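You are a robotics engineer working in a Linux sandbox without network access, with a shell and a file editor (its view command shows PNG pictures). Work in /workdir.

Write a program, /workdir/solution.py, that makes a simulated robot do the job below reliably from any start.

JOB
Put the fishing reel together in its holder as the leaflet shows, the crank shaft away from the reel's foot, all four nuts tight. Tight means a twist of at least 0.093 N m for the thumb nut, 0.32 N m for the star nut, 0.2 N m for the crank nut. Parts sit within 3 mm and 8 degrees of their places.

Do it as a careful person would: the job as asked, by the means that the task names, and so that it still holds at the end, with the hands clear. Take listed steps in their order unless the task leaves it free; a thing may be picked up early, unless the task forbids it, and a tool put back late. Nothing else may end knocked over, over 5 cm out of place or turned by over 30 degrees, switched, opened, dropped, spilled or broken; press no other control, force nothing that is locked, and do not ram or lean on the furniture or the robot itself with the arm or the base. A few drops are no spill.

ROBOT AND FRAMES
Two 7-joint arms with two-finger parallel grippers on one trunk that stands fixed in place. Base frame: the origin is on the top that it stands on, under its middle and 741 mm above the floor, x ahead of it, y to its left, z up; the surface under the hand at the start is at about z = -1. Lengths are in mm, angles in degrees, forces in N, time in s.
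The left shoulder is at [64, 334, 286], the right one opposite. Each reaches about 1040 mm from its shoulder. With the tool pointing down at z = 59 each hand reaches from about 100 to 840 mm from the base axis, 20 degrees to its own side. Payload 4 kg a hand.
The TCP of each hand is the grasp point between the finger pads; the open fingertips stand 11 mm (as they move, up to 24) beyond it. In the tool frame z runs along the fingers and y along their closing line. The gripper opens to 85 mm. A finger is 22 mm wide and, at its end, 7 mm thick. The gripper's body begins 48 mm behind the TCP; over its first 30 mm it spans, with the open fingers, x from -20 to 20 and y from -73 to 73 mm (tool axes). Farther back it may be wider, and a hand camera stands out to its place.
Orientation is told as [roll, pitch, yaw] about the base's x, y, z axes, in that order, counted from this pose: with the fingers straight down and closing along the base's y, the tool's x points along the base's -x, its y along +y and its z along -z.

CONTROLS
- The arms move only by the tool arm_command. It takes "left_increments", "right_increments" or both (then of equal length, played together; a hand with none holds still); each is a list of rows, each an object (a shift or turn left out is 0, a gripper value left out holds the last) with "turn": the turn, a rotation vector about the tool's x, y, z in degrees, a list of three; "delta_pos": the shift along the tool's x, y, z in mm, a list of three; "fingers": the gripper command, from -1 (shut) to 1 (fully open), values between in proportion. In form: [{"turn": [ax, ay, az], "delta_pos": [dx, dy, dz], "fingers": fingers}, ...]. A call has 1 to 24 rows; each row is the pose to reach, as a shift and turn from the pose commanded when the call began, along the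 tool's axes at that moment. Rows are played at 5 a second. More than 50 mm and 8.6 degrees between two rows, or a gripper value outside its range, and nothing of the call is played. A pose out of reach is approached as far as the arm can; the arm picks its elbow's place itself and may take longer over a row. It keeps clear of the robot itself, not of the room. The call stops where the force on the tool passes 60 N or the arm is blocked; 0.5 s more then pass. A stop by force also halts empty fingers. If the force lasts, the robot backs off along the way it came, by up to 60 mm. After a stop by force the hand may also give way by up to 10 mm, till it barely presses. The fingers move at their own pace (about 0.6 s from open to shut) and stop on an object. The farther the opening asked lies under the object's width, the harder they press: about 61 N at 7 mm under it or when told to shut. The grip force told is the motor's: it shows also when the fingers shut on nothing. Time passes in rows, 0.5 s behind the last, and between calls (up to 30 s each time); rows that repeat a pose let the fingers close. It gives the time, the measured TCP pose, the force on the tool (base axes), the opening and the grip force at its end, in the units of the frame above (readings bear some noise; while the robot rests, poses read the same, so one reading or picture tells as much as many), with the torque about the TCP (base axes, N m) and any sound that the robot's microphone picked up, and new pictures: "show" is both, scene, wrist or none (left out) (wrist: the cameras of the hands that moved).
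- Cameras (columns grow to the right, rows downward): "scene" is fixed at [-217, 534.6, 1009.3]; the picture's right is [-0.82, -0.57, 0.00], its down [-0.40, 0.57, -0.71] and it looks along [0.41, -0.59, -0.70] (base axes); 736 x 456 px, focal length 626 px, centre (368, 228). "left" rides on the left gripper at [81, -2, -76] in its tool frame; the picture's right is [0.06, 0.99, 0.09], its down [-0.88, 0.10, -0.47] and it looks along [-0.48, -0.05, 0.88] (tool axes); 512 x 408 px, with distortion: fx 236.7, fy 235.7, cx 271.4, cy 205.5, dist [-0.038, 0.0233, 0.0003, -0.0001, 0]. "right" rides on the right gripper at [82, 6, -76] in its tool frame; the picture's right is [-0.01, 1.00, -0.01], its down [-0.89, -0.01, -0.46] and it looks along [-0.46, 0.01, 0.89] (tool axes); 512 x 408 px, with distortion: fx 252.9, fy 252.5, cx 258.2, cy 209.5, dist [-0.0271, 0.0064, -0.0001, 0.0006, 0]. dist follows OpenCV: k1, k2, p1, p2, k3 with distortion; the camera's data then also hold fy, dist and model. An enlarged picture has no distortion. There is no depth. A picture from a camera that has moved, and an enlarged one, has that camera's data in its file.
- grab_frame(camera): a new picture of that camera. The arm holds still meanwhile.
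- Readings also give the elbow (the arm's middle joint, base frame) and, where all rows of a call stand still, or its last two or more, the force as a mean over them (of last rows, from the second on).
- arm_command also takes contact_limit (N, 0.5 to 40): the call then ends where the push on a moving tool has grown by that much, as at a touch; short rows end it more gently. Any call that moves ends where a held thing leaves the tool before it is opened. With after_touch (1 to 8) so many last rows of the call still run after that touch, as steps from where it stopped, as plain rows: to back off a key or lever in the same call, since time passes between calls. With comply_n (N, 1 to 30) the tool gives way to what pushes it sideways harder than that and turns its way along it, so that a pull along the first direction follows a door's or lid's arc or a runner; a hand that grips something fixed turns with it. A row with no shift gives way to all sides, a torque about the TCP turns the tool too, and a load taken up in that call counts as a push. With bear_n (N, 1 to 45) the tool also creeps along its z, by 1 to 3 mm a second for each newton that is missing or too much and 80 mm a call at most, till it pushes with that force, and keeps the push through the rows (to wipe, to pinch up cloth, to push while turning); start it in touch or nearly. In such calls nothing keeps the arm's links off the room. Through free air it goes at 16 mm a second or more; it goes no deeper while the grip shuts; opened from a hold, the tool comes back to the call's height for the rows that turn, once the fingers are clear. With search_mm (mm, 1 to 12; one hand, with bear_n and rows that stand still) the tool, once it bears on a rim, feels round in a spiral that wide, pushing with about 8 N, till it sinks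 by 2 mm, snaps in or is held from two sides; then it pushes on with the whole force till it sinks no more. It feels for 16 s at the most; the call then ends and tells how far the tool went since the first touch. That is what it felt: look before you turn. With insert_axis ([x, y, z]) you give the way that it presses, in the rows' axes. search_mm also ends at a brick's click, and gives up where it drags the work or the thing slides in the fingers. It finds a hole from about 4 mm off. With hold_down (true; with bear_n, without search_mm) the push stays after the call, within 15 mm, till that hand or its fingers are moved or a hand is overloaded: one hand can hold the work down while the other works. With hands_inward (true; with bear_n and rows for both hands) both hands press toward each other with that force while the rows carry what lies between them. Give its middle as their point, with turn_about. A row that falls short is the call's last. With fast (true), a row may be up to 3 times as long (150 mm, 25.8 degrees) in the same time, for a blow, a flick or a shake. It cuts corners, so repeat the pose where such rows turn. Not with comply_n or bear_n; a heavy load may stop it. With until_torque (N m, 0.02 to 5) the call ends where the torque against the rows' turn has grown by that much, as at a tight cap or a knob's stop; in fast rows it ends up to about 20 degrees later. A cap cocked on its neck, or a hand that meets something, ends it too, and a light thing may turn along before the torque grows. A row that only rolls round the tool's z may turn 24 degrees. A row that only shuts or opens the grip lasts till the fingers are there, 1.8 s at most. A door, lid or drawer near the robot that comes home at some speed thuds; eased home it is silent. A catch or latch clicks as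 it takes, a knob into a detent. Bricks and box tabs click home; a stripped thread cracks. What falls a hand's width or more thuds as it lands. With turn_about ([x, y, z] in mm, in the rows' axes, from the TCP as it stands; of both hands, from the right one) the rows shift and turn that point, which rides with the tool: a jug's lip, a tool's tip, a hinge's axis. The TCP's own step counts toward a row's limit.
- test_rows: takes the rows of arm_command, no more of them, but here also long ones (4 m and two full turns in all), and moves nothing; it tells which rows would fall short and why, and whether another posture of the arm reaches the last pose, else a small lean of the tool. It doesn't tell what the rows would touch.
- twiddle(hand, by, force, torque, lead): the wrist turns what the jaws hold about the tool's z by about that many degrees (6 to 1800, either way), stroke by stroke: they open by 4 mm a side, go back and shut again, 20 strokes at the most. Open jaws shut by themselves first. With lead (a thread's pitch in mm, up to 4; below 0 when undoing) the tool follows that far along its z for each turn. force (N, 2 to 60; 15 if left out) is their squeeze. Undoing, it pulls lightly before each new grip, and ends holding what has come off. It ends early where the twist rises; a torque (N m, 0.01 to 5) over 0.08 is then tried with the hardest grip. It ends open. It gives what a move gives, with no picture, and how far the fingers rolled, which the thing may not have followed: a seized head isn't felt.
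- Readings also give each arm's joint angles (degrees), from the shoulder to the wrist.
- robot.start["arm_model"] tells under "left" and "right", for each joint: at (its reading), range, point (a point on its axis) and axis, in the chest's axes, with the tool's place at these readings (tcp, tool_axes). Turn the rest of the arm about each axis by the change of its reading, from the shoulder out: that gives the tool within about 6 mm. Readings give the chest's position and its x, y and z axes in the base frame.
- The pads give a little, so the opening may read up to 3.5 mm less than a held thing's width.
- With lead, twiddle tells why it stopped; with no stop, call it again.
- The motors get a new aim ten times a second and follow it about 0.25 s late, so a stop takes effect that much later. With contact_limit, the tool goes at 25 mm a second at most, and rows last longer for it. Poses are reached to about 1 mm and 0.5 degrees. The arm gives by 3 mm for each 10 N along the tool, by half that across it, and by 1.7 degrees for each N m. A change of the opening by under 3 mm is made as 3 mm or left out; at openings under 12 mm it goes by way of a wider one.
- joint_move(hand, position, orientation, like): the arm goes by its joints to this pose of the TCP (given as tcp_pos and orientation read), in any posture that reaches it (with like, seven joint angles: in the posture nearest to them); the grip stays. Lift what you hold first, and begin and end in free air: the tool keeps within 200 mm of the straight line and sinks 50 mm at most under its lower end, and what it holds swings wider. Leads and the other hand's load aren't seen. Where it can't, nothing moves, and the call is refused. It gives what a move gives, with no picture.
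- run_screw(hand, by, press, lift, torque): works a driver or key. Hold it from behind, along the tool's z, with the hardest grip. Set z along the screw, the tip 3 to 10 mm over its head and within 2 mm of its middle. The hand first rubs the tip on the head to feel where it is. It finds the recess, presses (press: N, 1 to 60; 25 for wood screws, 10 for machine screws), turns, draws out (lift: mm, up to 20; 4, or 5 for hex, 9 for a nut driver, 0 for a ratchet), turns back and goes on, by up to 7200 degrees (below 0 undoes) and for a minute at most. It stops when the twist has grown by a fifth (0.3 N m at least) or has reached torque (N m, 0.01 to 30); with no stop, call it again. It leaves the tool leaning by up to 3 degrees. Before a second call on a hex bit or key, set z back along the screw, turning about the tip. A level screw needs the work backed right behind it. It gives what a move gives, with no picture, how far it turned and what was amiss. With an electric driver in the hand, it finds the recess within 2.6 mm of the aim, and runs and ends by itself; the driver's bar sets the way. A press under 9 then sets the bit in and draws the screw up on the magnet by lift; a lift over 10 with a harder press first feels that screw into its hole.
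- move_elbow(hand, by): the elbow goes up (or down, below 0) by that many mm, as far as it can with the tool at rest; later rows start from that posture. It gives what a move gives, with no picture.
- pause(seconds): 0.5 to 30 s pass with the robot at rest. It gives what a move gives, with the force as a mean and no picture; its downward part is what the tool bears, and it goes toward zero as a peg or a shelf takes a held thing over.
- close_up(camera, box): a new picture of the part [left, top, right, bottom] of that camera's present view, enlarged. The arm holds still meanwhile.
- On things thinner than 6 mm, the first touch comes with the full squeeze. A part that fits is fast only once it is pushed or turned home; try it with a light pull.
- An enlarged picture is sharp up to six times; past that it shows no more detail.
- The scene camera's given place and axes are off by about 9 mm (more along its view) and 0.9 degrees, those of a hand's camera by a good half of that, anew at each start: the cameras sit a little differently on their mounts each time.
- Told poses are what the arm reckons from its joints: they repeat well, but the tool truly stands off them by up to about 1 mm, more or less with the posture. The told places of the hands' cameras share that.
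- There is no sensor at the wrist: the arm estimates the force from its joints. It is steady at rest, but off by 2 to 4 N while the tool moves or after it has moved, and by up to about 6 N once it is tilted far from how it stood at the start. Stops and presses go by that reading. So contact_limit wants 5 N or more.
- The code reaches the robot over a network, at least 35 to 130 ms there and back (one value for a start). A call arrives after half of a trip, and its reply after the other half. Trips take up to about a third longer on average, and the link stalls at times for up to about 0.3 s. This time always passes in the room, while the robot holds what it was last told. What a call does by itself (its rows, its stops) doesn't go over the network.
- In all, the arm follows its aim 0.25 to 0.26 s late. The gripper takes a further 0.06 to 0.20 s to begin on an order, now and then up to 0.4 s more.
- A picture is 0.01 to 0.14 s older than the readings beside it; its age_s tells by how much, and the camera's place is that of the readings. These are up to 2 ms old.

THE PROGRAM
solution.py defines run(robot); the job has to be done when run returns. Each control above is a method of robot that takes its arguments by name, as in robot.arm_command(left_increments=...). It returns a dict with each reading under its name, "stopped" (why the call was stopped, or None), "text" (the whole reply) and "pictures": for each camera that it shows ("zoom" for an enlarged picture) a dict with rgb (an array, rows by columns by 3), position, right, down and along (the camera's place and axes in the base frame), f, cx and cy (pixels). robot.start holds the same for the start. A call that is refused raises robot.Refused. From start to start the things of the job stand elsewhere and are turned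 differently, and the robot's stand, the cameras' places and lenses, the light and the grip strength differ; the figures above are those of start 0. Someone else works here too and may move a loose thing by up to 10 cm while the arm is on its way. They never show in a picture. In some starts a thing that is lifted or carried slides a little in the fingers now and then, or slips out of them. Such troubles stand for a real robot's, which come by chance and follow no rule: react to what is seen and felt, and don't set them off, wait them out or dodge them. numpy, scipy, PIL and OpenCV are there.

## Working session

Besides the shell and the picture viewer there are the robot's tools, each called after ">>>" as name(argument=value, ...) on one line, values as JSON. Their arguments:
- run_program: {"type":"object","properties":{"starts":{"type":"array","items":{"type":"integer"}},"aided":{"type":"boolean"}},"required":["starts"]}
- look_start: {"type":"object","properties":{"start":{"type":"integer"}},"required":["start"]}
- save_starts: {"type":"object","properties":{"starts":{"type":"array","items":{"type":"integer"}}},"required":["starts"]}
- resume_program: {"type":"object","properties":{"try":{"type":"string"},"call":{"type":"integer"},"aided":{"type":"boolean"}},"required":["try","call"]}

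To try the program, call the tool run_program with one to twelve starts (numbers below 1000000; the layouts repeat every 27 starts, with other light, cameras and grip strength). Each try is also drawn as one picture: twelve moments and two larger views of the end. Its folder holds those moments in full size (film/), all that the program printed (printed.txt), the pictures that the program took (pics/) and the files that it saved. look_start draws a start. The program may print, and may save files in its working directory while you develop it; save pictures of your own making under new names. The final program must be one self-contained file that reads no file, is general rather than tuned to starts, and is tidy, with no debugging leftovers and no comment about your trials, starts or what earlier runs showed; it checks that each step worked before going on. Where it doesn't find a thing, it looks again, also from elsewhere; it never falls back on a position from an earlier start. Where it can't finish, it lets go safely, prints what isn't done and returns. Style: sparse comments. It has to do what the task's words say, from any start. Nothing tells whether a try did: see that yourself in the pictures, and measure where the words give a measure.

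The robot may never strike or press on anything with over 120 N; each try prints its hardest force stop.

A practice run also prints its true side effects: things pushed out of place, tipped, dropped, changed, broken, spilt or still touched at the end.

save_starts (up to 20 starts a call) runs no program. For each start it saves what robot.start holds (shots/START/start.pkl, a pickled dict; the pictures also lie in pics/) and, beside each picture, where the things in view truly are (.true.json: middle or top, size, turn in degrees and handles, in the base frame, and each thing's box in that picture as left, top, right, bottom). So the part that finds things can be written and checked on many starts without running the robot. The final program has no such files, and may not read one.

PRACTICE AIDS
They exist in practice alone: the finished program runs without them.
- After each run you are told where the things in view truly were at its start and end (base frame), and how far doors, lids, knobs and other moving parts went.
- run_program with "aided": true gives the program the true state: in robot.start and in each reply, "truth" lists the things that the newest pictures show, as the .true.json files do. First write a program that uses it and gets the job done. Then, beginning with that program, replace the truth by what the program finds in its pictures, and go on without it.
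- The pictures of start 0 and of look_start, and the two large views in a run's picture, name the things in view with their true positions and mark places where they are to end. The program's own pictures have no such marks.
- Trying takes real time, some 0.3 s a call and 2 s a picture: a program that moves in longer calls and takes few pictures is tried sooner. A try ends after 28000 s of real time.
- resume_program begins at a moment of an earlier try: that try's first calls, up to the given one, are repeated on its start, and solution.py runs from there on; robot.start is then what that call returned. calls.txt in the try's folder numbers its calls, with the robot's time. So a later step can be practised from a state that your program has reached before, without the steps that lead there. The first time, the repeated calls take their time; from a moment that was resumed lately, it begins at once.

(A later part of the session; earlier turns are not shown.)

View /workdir/tmp/map.png

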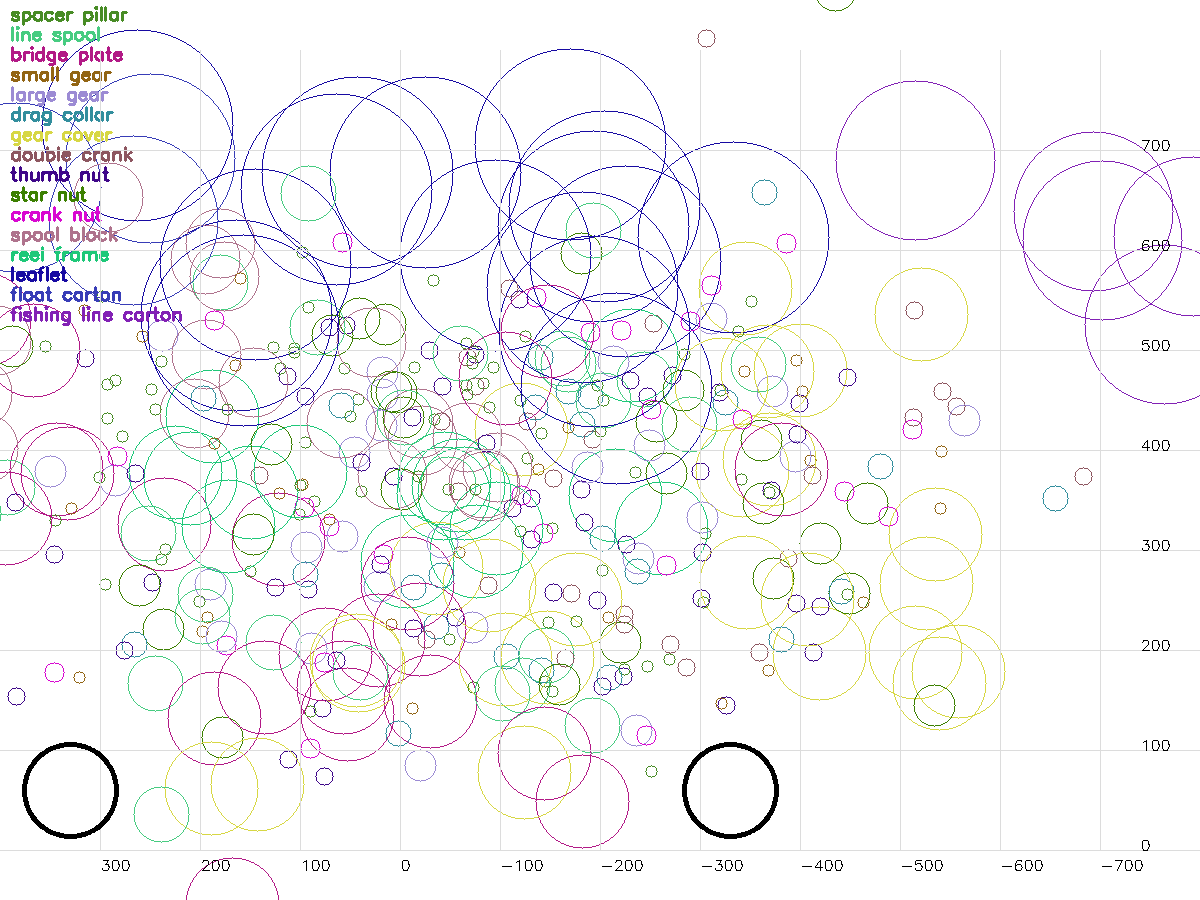

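View /workdir/tmp/sc1.png

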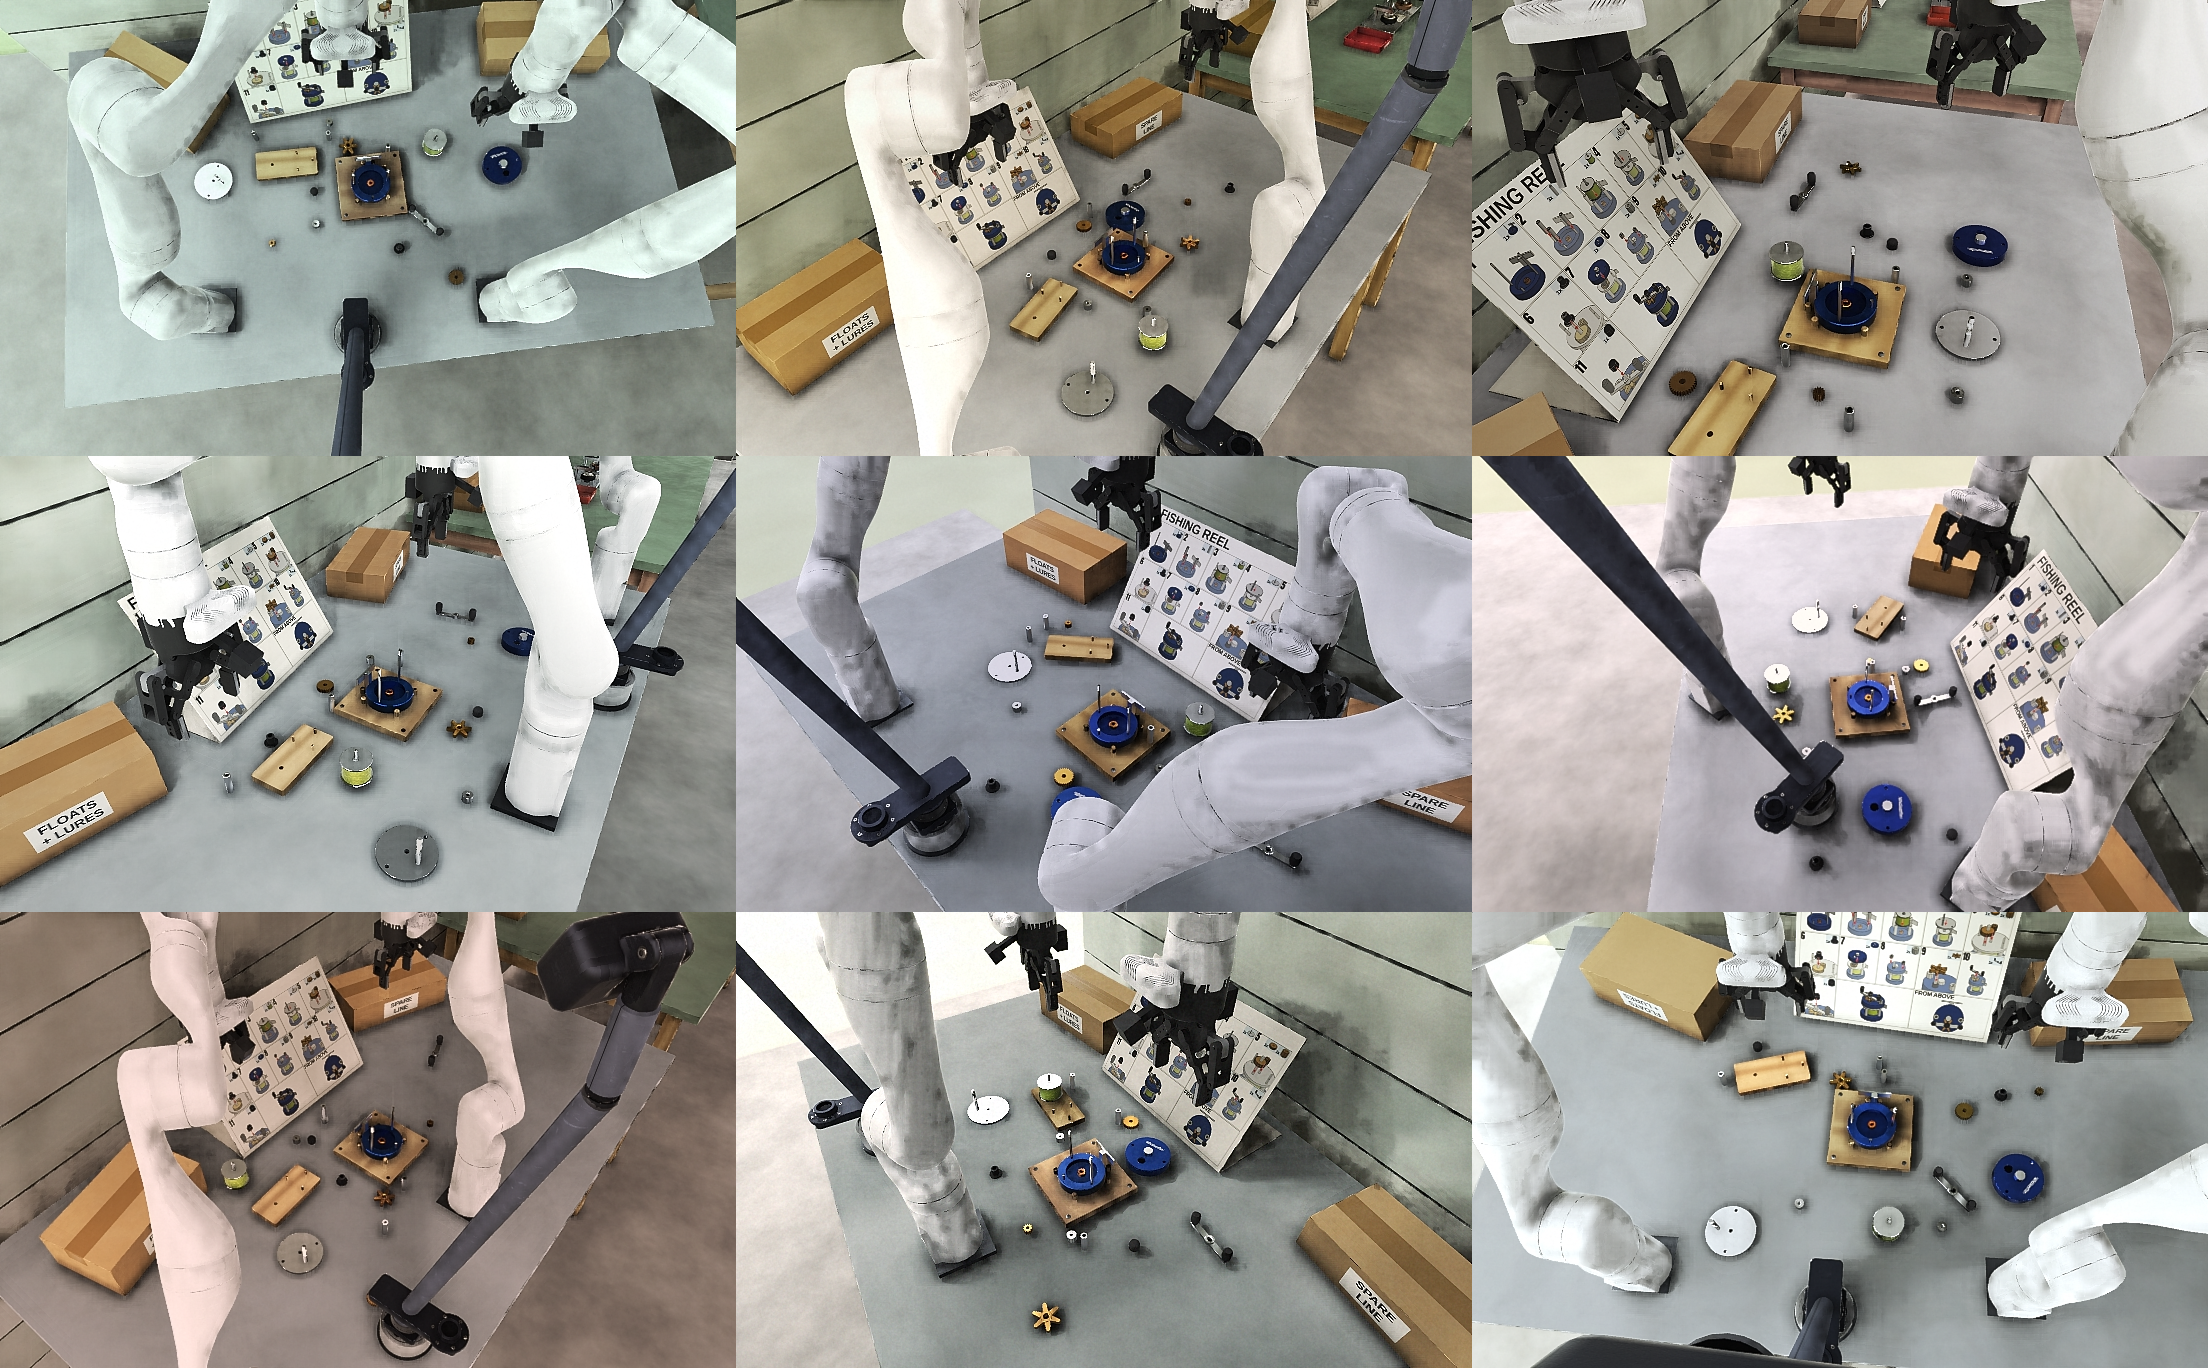

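View /workdir/tmp/sc2.png

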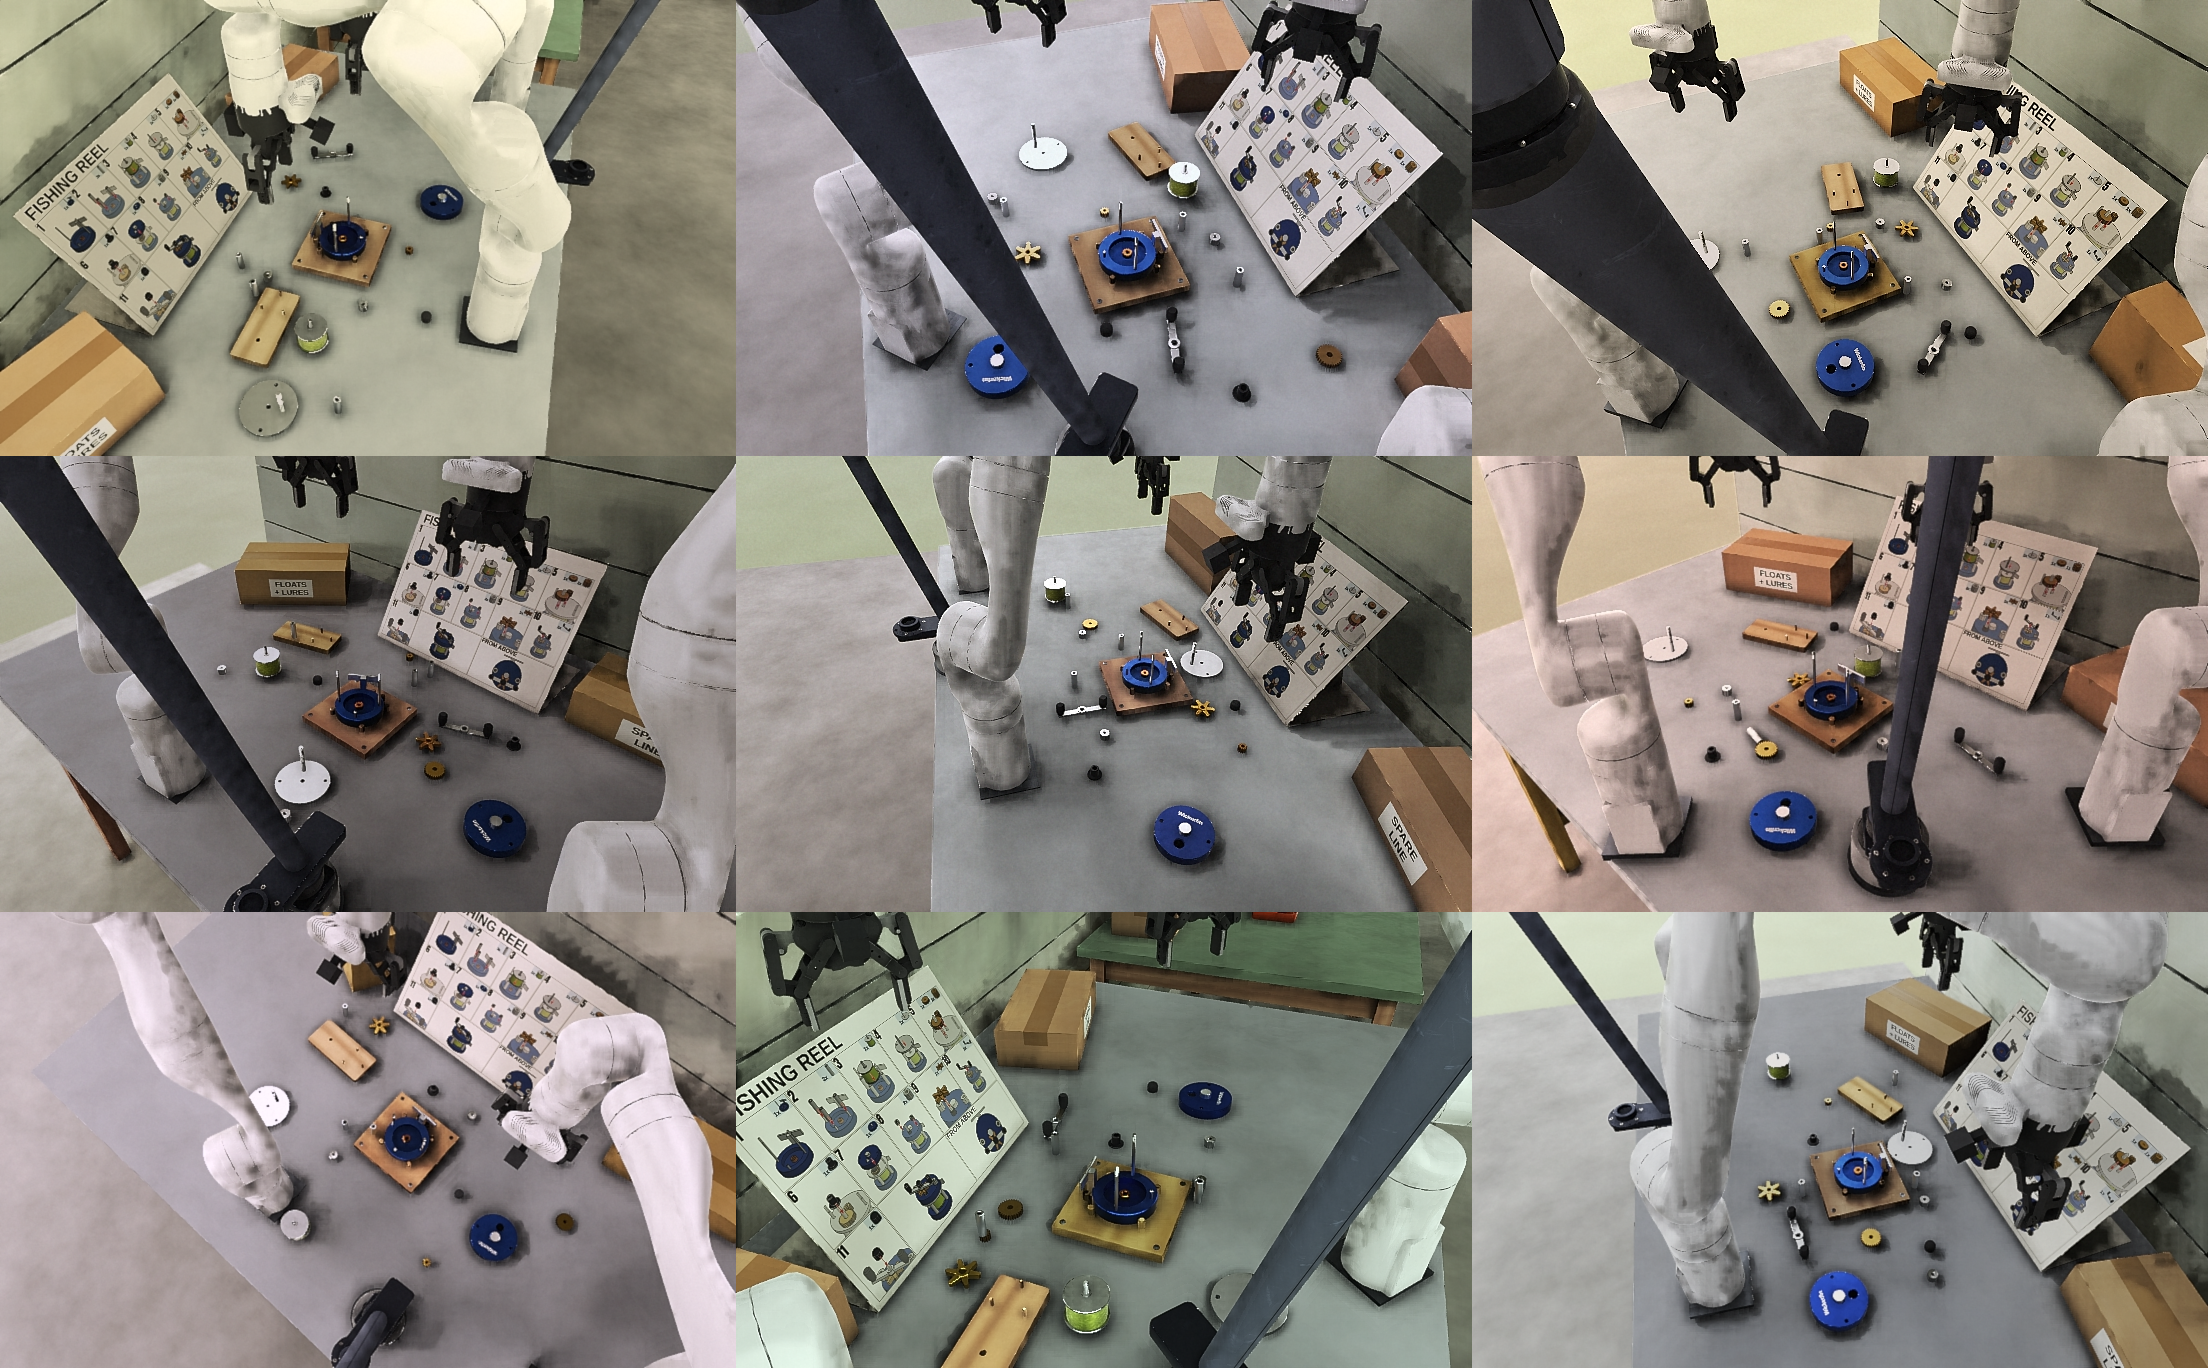

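```bash
cd /workdir; mkdir -p dev; cat > dev/base0.py <<'E'
import numpy as np, cv2, time, pickle
from scipy.spatial.transform import Rotation as Rot
R0=np.diag([-1.,1.,-1.])
def rot(rpy): return Rot.from_euler('xyz',rpy,degrees=True).as_matrix()@R0
class Bot:
    def __init__(s,robot):
        s.r=robot; s.last=robot.start
    def pose(s,h): return np.array(s.last[h+'_tcp_pos']),rot(s.last[h+'_orientation'])
    def move(s,h,p,R=None,fingers=None,step=45,**kw):
        for _ in range(5):
            p0,Ra=s.pose(h)
            Rb=Ra if R is None else R
            d=Ra.T@(np.array(p,float)-p0); w=Rot.from_matrix(Ra.T@Rb).as_rotvec(degrees=True)
            n=int(max(1,np.ceil(np.linalg.norm(d)/step),np.ceil(np.linalg.norm(w)/8)))
            rows=[dict(delta_pos=(d*k/n).tolist(),turn=(w*k/n).tolist()) for k in range(1,min(n,24)+1)]
            if fingers is not None:
                for r in rows: r['fingers']=fingers
            s.last=s.r.arm_command(**{h+'_increments':rows},**kw)
            if n<=24 or s.last['stopped']: break
        if s.last['stopped']: print('STOP',s.last['stopped'])
        return s.last
def project(c,P):
    d=np.array(P,float)-c['position']
    x,y,z=d@c['right'],d@c['down'],d@c['along']
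    x,y=x/z,y/z
    if 'dist' in c:
        k=c['dist']; r2=x*x+y*y; g=1+k[0]*r2+k[1]*r2*r2
        x,y=x*g,y*g
    return c['cx']+c['f']*x,c['cy']+c.get('fy',c['f'])*y,z
E
cat dev/base0.py > solution.py; cat >> solution.py <<'E'
def run(robot):
    b=Bot(robot)
    print([a for a in dir(robot) if not a.startswith('_')])
    print(robot.start.get('truth'))
    b.move('left',[400,200,366])
    print(b.last['text'])
    b.move('right',[470,-260,360],rot([0,-52,0]))
    print(b.last['text'])
    t=time.time(); r=robot.grab_frame(camera='right'); print(time.time()-t, r.keys(), r['text'])
    for y in (0,80,160):
        for x in (60,160,260,360):
            t=time.time(); r=robot.close_up(camera='right',box=[x,y,x+120,y+100]); print(time.time()-t,r['text'])
    print({k:(v.shape if k=='rgb' else v) for k,v in r['pictures']['zoom'].items()})
    print(r.get('truth'))
E
```

```text
(no output)
```

>>> run_program(starts=[0], aided=true)

```text
start 0: the program ran to its end; ended at 6 s after 15 calls; force stops 0; side effects: none; picture: runs/003_start0/film.png
truly, at the start (base frame, mm): spacer pillar middle [417.0, -141.0, 19.0], turned -127.0 degrees; spacer pillar middle [163.0, -73.0, 19.0], turned 52.0 degrees; spacer pillar middle [248.0, -303.0, 35.0], turned 94.0 degrees; line spool middle [486.0, -168.0, 34.0], turned 42.0 degrees; bridge plate middle [163.0, 57.0, 31.0], turned 72.0 degrees; small gear middle [390.0, -410.0, 5.0], turned 11.0 degrees; large gear middle [459.0, -372.0, 3.0], turned -25.0 degrees; drag collar middle [426.0, -182.0, 8.0], turned 129.0 degrees; gear cover middle [197.0, -419.0, 12.0], turned -9.0 degrees; double crank middle [183.0, -286.0, 14.0], turned 91.0 degrees; thumb nut middle [258.0, -153.0, 6.0],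 turned 73.0 degrees; thumb nut middle [311.0, -131.0, 6.0], turned -134.0 degrees; star nut middle [347.0, -467.0, 5.0], turned -44.0 degrees; crank nut middle [421.0, -512.0, 7.0], turned -19.0 degrees; spool block middle [427.0, -18.0, 12.0], turned -103.0 degrees; reel frame middle [322.0, -261.0, 63.0], turned -90.0 degrees
truly, at the end (base frame, mm): spacer pillar middle [417.0, -141.0, 19.0], turned -127.0 degrees; spacer pillar middle [163.0, -73.0, 19.0], turned 52.0 degrees; spacer pillar middle [248.0, -303.0, 35.0], turned 94.0 degrees; line spool middle [486.0, -168.0, 34.0], turned 42.0 degrees; bridge plate middle [163.0, 57.0, 31.0], turned 72.0 degrees; small gear middle [390.0, -410.0, 5.0], turned 11.0 degrees; large gear middle [459.0, -372.0, 3.0], turned -25.0 degrees; drag collar middle [426.0, -182.0, 8.0], turned 129.0 degrees; gear cover middle [197.0, -419.0, 12.0], turned -9.0 degrees; double crank middle [183.0, -286.0, 14.0], turned 91.0 degrees; thumb nut middle [258.0, -153.0, 6.0], turned 73.0 degrees; thumb nut middle [311.0, -131.0, 6.0], turned -134.0 degrees; star nut middle [347.0, -467.0, 5.0], turned -44.0 degrees; crank nut middle [421.0, -512.0, 7.0], turned -19.0 degrees; leaflet middle [657.0, -278.0, 131.0], turned -90.0 degrees; reel frame middle [322.0, -261.0, 63.0], turned -90.0 degrees
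s; it has an f, cx and cy of its own
{'position': array([ 358. , -253.7,  340.8]), 'right': array([-0.0034,  0.9998,  0.02  ]), 'down': array([ 0.1839, -0.0191,  0.9827]), 'along': array([ 0.9829,  0.007 , -0.1838]), 'f': 1016.6, 'cx': -402.7, 'cy': 202.6, 'age_s': 0.029, 'rgb': (410, 512, 3)}
[{'name': 'spacer pillar', 'centre': [417.0, -141.0, 19.0], 'size': [12.0, 12.0, 40.0], 'yaw': -127.0, 'tilt': 0, 'foot_top_z': [-1.0, 39.0]}, {'name': 'spacer pillar', 'centre': [163.0, -73.0, 19.0], 'size': [12.0, 12.0, 40.0], 'yaw': 52.0, 'tilt': 0, 'foot_top_z': [-1.0, 39.0]}, {'name': 'spacer pillar', 'centre': [248.0, -303.0, 35.0], 'size': [12.0, 12.0, 40.0], 'yaw': 94.0, 'tilt': 0, 'foot_top_z': [15.0, 55.0]}, {'name': 'line spool', 'centre': [486.0, -168.0, 34.0], 'size': [56.0, 56.0, 70.0], 'yaw': 42.0, 'tilt': 0, 'foot_top_z': [-1.0, 69.0]}, {'name': 'bridge plate', 'centre': [163.0, 57.0, 31.0], 'size': [94.0, 94.0, 64.0], 'yaw': 72.0, 'tilt': 0, 'foot_top_z': [-1.0, 63.0]}, {'name': 'small gear', 'centre': [390.0, -410.0, 5.0], 'size': [13.0, 13.0, 12.0], 'yaw': 11.0, 'tilt': 0, 'foot_top_z': [-1.0, 11.0]}, {'name': 'large gear', 'centre': [459.0, -372.0, 3.0], 'size': [33.0, 33.0, 9.0], 'yaw': -25.0, 'tilt': 0, 'foot_top_z': [-1.0, 8.0]}, {'name': 'drag collar', 'centre': [426.0, -182.0, 8.0], 'size': [26.0, 26.0, 19.0], 'yaw': 129.0, 'tilt': 0, 'foot_top_z': [-1.0, 18.0]}, {'name': 'gear cover', 'centre': [197.0, -419.0, 12.0], 'size': [94.0, 94.0, 27.0], 'yaw': -9.0, 'tilt': 0, 'foot_top_z': [-1.0, 26.0]}, {'name': 'double crank', 'centre': [183.0, -286.0, 14.0], 'size': [103.0, 18.0, 31.0], 'yaw': 91.0, 'tilt': 0, 'foot_top_z': [-1.0, 30.0]}, {'name': 'thumb nut', 'centre': [258.0, -153.0, 6.0], 'size': [18.0, 18.0, 14.0], 'yaw': 73.0, 'tilt': 0, 'foot_top_z': [-1.0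, 13.0]}, {'name': 'thumb nut', 'centre': [311.0, -131.0, 6.0], 'size': [18.0, 18.0, 14.0], 'yaw': -134.0, 'tilt': 0, 'foot_top_z': [-1.0, 13.0]}, {'name': 'star nut', 'centre': [347.0, -467.0, 5.0], 'size': [48.0, 42.0, 12.0], 'yaw': -44.0, 'tilt': 0, 'foot_top_z': [-1.0, 11.0]}, {'name': 'crank nut', 'centre': [421.0, -512.0, 7.0], 'size': [20.0, 20.0, 17.0], 'yaw': -19.0, 'tilt': 0, 'foot_top_z': [-1.0, 16.0]}, {'name': 'leaflet', 'centre': [657.0, -278.0, 131.0], 'size': [420.0, 193.0, 265.0], 'yaw': -90.0, 'tilt': 0, 'foot_top_z': [-1.0, 264.0]}, {'name': 'reel frame', 'centre': [322.0, -261.0, 63.0], 'size': [94.0, 104.0, 96.0], 'yaw': -90.0, 'tilt': 0, 'foot_top_z': [15.0, 111.0]}]
```

```bash
cd /workdir; ls -R runs/003_start0; cut -c1-400 runs/003_start0/printed.txt | head -70; cat runs/003_start0/calls.txt
```

```text
runs/003_start0:
calls.txt
film
film.png
pics
printed.txt
solution.py

runs/003_start0/film:
00_0s.png
01_0s.png
02_0s.png
03_5s.png
04_5s.png
05_5s.png
06_5s.png
07_5s.png
08_5s.png
09_6s.png
10_6s.png
11_6s.png

runs/003_start0/pics:
000_left.json
000_left.png
000_right.json
000_right.png
000_scene.json
000_scene.png
003_right.json
003_right.png
004_zoom.json
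004_zoom.png
005_zoom.json
005_zoom.png
006_zoom.json
006_zoom.png
007_zoom.json
007_zoom.png
009_zoom.json
009_zoom.png
010_zoom.json
010_zoom.png
011_zoom.json
011_zoom.png
012_zoom.json
012_zoom.png
013_zoom.json
013_zoom.png
014_zoom.json
014_zoom.png
015_zoom.json
015_zoom.png
016_zoom.json
016_zoom.png
['Refused', 'start']
[{'name': 'spacer pillar', 'centre': [417.0, -141.0, 19.0], 'size': [12.0, 12.0, 40.0], 'yaw': -127.0, 'tilt': 0, 'foot_top_z': [-1.0, 39.0]}, {'name': 'spacer pillar', 'centre': [163.0, -73.0, 19.0], 'size': [12.0, 12.0, 40.0], 'yaw': 52.0, 'tilt': 0, 'foot_top_z': [-1.0, 39.0]}, {'name': 'spacer pillar', 'centre': [248.0, -303.0, 35.0], 'size': [12.0, 12.0, 40.0], 'yaw': 94.0, 'tilt': 0, 'foot_t
t: 1.8
left_tcp_pos: [399.6, 200.9, 365.6]
left_orientation: [-0.3, -0.2, 0.0]
left_wrist_force: [2.0, -0.7, 2.3]
left_torque: [0.11, 0.09, 0.02]
left_width: 85.1
left_finger_force: 0.0
left_joint angles: [22.2, 6.6, 2.0, 88.6, -0.4, 84.5, 159.9]
left_elbow: [107.0, 316.9, 703.9]
right_tcp_pos: [415.7, -469.3, 349.2]
right_orientation: [0.0, 0.0, 0.0]
right_wrist_force: [-0.3, 0.1, 0.2]
right_torque: [-0.01, -0.02, 0.01]
right_width: 85.1
right_finger_force: 0.1
right_joint angles: [26.9, 14.1, 62.8, 89.5, -12.6, 84.1, -143.5]
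right_elbow: [160.2, -289.1, 693.0]
left joints allow a turn about the tool's z of: [10.0, -340.0]
chest position: [0.2, -0.1, 285.8]
chest axes: [[1.0, 0.0, 0.0], [0.0, 1.0, 0.0], [0.0, 0.0, 1.0]]
t: 4.6
left_tcp_pos: [400.1, 200.1, 365.8]
left_orientation: [0.0, -0.1, 0.0]
left_wrist_force: [0.2, 1.2, 2.7]
left_torque: [-0.15, -0.09, 0.15]
left_width: 85.1
left_finger_force: 0.0
left_joint angles: [22.4, 6.9, 2.0, 88.3, -0.3, 84.8, 159.7]
left_elbow: [109.1, 316.0, 704.1]
right_tcp_pos: [469.3, -260.6, 360.8]
right_orientation: [0.1, -52.0, -0.4]
right_wrist_force: [-2.0, 0.4, -0.9]
right_torque: [-0.04, -0.26, -0.22]
right_width: 85.1
right_finger_force: 0.0
right_joint angles: [-33.4, -18.8, -38.9, 129.8, -16.8, 13.6, -175.5]
right_elbow: [-59.8, -259.2, 683.0]
right joints allow a turn about the tool's z of: [60.0, -360.0]
chest position: [0.2, -0.1, 285.8]
chest axes: [[1.0, 0.0, 0.0], [0.0, 1.0, 0.0], [0.0, 0.0, 1.0]]
0.5399951934814453 dict_keys(['stopped', 'text', 'taken', 'truth', 'pictures']) taken
0.37180066108703613 3.90 times; it has an f, cx and cy of its own
0.32941555976867676 3.95 times; it has an f, cx and cy of its own
0.3312199115753174 3.95 times; it has an f, cx and cy of its own
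0.3350069522857666 3.91 times; it has an f, cx and cy of its own
0.4073822498321533 3.99 times; it has an f, cx and cy of its own
0.3182849884033203 4.03 times; it has an f, cx and cy of its own
0.3092308044433594 4.03 times; it has an f, cx and cy of its own
0.30561161041259766 3.99 times; it has an f, cx and cy of its own
0.3061082363128662 4.02 times; it has an f, cx and cy of its own
0.3068046569824219 4.07 times; it has an f, cx and cy of its own
0.3291962146759033 4.06 times; it has an f, cx and cy of its own
0.31461095809936523 4.02 times; it has an f, cx and cy of its own
{'position': array([ 358. , -253.7,  340.8]), 'right': array([-0.0034,  0.9998,  0.02  ]), 'down': array([ 0.1839, -0.0191,  0.9827]), 'along': array([ 0.9829,  0.007 , -0.1838]), 'f': 1016.6, 'cx': -402.7, 'cy': 202.6, 'age_s': 0.029, 'rgb': (410, 512, 3)}
[{'name': 'spacer pillar', 'centre': [417.0, -141.0, 19.0], 'size': [12.0, 12.0, 40.0], 'yaw': -127.0, 'tilt': 0, 'foot_top_z': [-1.0, 39.0]}, {'name': 'spacer pillar', 'centre': [163.0, -73.0, 19.0], 'size': [12.0, 12.0, 40.0], 'yaw': 52.0, 'tilt': 0, 'foot_top_z': [-1.0, 39.0]}, {'name': 'spacer pillar', 'centre': [248.0, -303.0, 35.0], 'size': [12.0, 12.0, 40.0], 'yaw': 94.0, 'tilt': 0, 'foot_t
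1 1.8 s arm_command
2 4.6 s arm_command
3 4.7 s grab_frame
4 4.8 s close_up
5 4.9 s close_up
6 5.0 s close_up
7 5.1 s close_up
8 5.2 s close_up
9 5.3 s close_up
10 5.4 s close_up
11 5.5 s close_up
12 5.6 s close_up
13 5.7 s close_up
14 5.8 s close_up
15 5.9 s close_up
```

View /workdir/runs/003_start0/film.png

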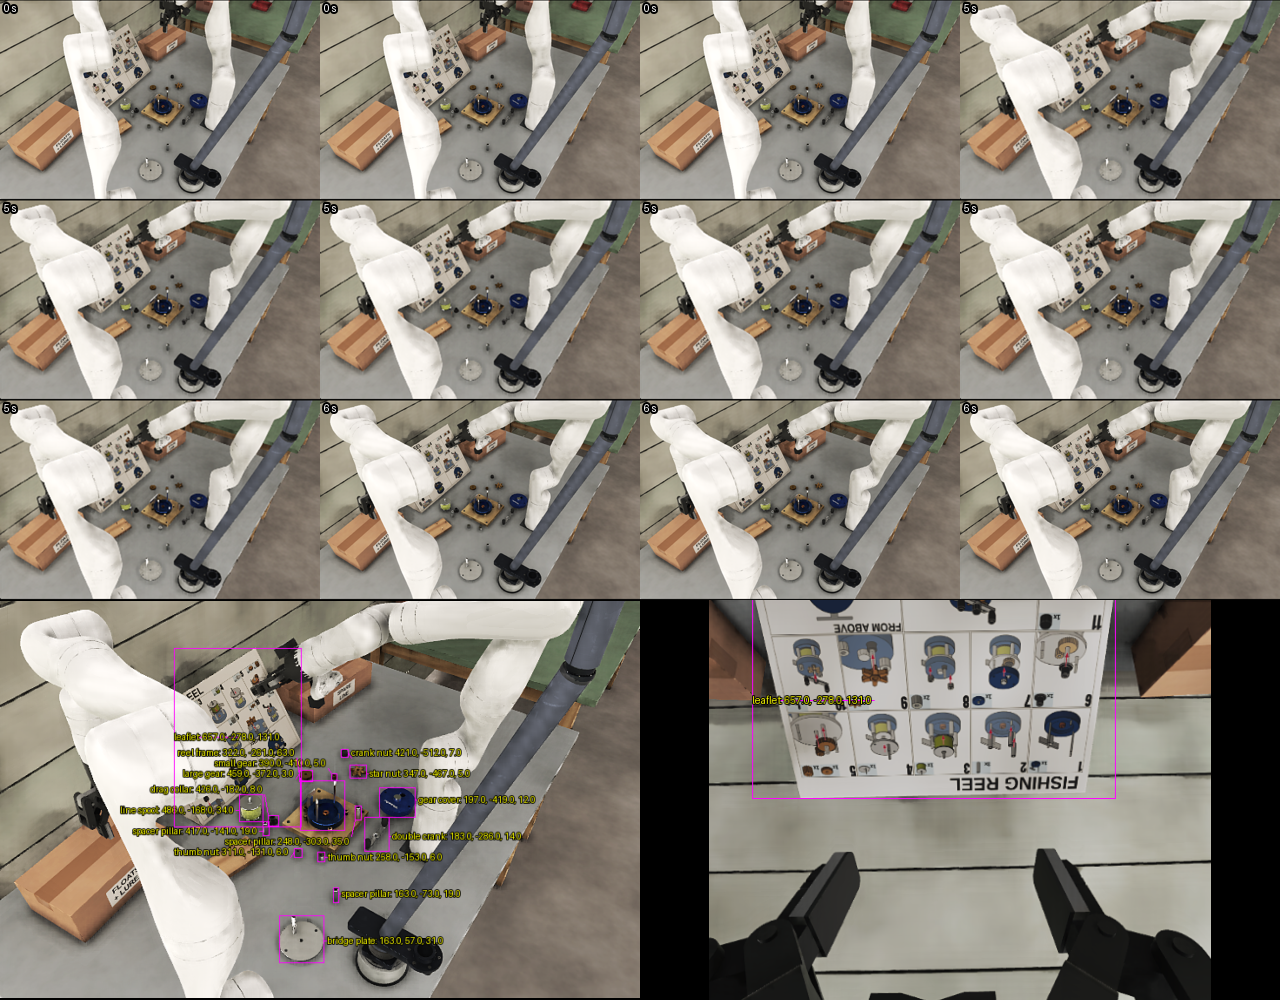

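```bash
cd /workdir; cat dev/base0.py > solution.py; cat >> solution.py <<'E'
def run(robot):
    b=Bot(robot)
    T=robot.start.get('truth')
    b.move('left',[400,330,366])
    b.move('right',[470,-278,330],rot([0,-42,0]))
    out={'leaf':[],'parts':[]}
    r=robot.grab_frame(camera='right')
    for y in (0,55,110,165):
        for x in (50,120,190,260,330,390):
            r=robot.close_up(camera='right',box=[x,y,x+85,y+68]); out['leaf'].append(r['pictures']['zoom'])
    b.move('right',[400,-278,300],rot([0,0,0]))
    for t in T:
        P=np.array(t['centre'])
        for k,(pitch,off) in enumerate([(0,[81-10,0,150]),(-25,[-30,0,160])]):
            if k==1 and P[0]<250: 
                R=rot([0,-25,90]) if P[1]>-200 else rot([0,-25,150]); off=R@rot([0,-25,0]).T@np.array(off)
            else: R=rot([0,pitch,0])
            b.move('right',P+off+[0,0,30*(t['name']=='reel frame')],R)
            c=robot.grab_frame(camera='right')['pictures']['right']
            u,v,z=project(c,P)
            w=max(43,np.linalg.norm(t['size'])*0.6*c['f']/z)
            box=[int(max(0,u-w)),int(max(0,v-w*.8)),int(min(512,u+w)),int(min(408,v+w*.8))]
            try:
                zz=robot.close_up(camera='right',box=box)['pictures']['zoom']
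                out['parts'].append((t,zz))
            except robot.Refused as e: print(t['name'],box,e)
    pickle.dump(out,open('explore1.pkl','wb'))
E
```

```text
(no output)
```

>>> run_program(starts=[0], aided=true)

```text
start 0: the program ran to its end; ended at 101 s after 124 calls; force stops 0; side effects: none; picture: runs/004_start0/film.png
truly, at the start (base frame, mm): spacer pillar middle [417.0, -141.0, 19.0], turned -127.0 degrees; spacer pillar middle [163.0, -73.0, 19.0], turned 52.0 degrees; spacer pillar middle [248.0, -303.0, 35.0], turned 94.0 degrees; line spool middle [486.0, -168.0, 34.0], turned 42.0 degrees; bridge plate middle [163.0, 57.0, 31.0], turned 72.0 degrees; small gear middle [390.0, -410.0, 5.0], turned 11.0 degrees; large gear middle [459.0, -372.0, 3.0], turned -25.0 degrees; drag collar middle [426.0, -182.0, 8.0], turned 129.0 degrees; gear cover middle [197.0, -419.0, 12.0], turned -9.0 degrees; double crank middle [183.0, -286.0, 14.0], turned 91.0 degrees; thumb nut middle [258.0, -153.0, 6.0], turned 73.0 degrees; thumb nut middle [311.0, -131.0, 6.0], turned -134.0 degrees; star nut middle [347.0, -467.0, 5.0], turned -44.0 degrees; crank nut middle [421.0, -512.0, 7.0], turned -19.0 degrees; spool block middle [427.0, -18.0, 12.0], turned -103.0 degrees; reel frame middle [322.0, -261.0, 63.0], turned -90.0 degrees
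truly, at the end (base frame, mm): spacer pillar middle [417.0, -141.0, 19.0], turned -127.0 degrees; spacer pillar middle [163.0, -73.0, 19.0], turned 52.0 degrees; spacer pillar middle [248.0, -303.0, 35.0], turned 94.0 degrees; line spool middle [486.0, -168.0, 34.0], turned 42.0 degrees; bridge plate middle [163.0, 57.0, 31.0], turned 72.0 degrees; small gear middle [390.0, -410.0, 5.0], turned 11.0 degrees; large gear middle [459.0, -372.0, 3.0], turned -25.0 degrees; drag collar middle [426.0, -182.0, 8.0], turned 129.0 degrees; gear cover middle [197.0, -419.0, 12.0], turned -9.0 degrees; double crank middle [183.0, -286.0, 14.0], turned 91.0 degrees; thumb nut middle [258.0, -153.0, 6.0], turned 73.0 degrees; thumb nut middle [311.0, -131.0, 6.0], turned -134.0 degrees; star nut middle [347.0, -467.0, 5.0], turned -44.0 degrees; crank nut middle [421.0, -512.0, 7.0], turned -19.0 degrees; reel frame middle [322.0, -261.0, 63.0], turned -90.0 degrees; spool block middle [427.0, -18.0, 12.0], turned -103.0 degrees
```

```bash
cd /workdir; ls runs/004_start0; cat runs/004_start0/printed.txt; cat > tmp/mos.py <<'E'
import pickle,numpy as np,cv2
o=pickle.load(open('runs/004_start0/explore1.pkl','rb'))
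C=np.array([657,-278,131.]); up=np.array([193,0,265.]);up/=np.linalg.norm(up); rt=np.array([0,-1,0.])
s=4.6
W,H=int(450*s),int(350*s)
X,Y=np.meshgrid((np.arange(W)-W/2)/s,(H/2-np.arange(H))/s)
P=C+X[...,None]*rt+Y[...,None]*up
acc=np.zeros((H,W,3),np.uint8)
for c in o['leaf']:
    d=P-c['position']; z=d@c['along']
    u=(c['cx']+c['f']*(d@c['right'])/z).astype('f4'); v=(c['cy']+c['f']*(d@c['down'])/z).astype('f4')
    im=cv2.remap(c['rgb'],u,v,cv2.INTER_CUBIC); m=(u>2)&(v>2)&(u<c['rgb'].shape[1]-3)&(v<c['rgb'].shape[0]-3)
    acc[m]=im[m]
cv2.imwrite('tmp/leaf.png',acc[...,::-1])
ims=[cv2.resize(z['rgb'][::-1,::-1],(512,410)) for t,z in o['parts']]
print([(t['name'],z['f']) for t,z in o['parts']])
while len(ims)%16: ims.append(ims[0]*0)
for k in range(len(ims)//16):
    cv2.imwrite(f'tmp/parts{k}.png',np.vstack([np.hstack(ims[k*16+i*4:k*16+i*4+4]) for i in range(4)])[...,::-1])
E
python3 tmp/mos.py
```

```text
calls.txt
explore1.pkl
film
film.png
pics
printed.txt
solution.py
[('spacer pillar', 1472.7), ('spacer pillar', 1497.0), ('spacer pillar', 1460.4), ('spacer pillar', 1485.4), ('spacer pillar', 1472.7), ('spacer pillar', 1497.0), ('line spool', 816.9), ('line spool', 910.0), ('bridge plate', 446.9), ('bridge plate', 446.9), ('small gear', 1471.0), ('small gear', 1483.5), ('large gear', 1472.7), ('large gear', 1483.5), ('drag collar', 1472.7), ('drag collar', 1483.5), ('gear cover', 628.5), ('gear cover', 704.0), ('double crank', 785.8), ('double crank', 873.8), ('thumb nut', 1471.0), ('thumb nut', 1483.5), ('thumb nut', 1472.7), ('thumb nut', 1483.5), ('star nut', 1337.0), ('star nut', 1485.4), ('crank nut', 1471.0), ('crank nut', 1483.5), ('spool block', 517.7), ('spool block', 568.9), ('reel frame', 574.2), ('reel frame', 604.7)]
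```

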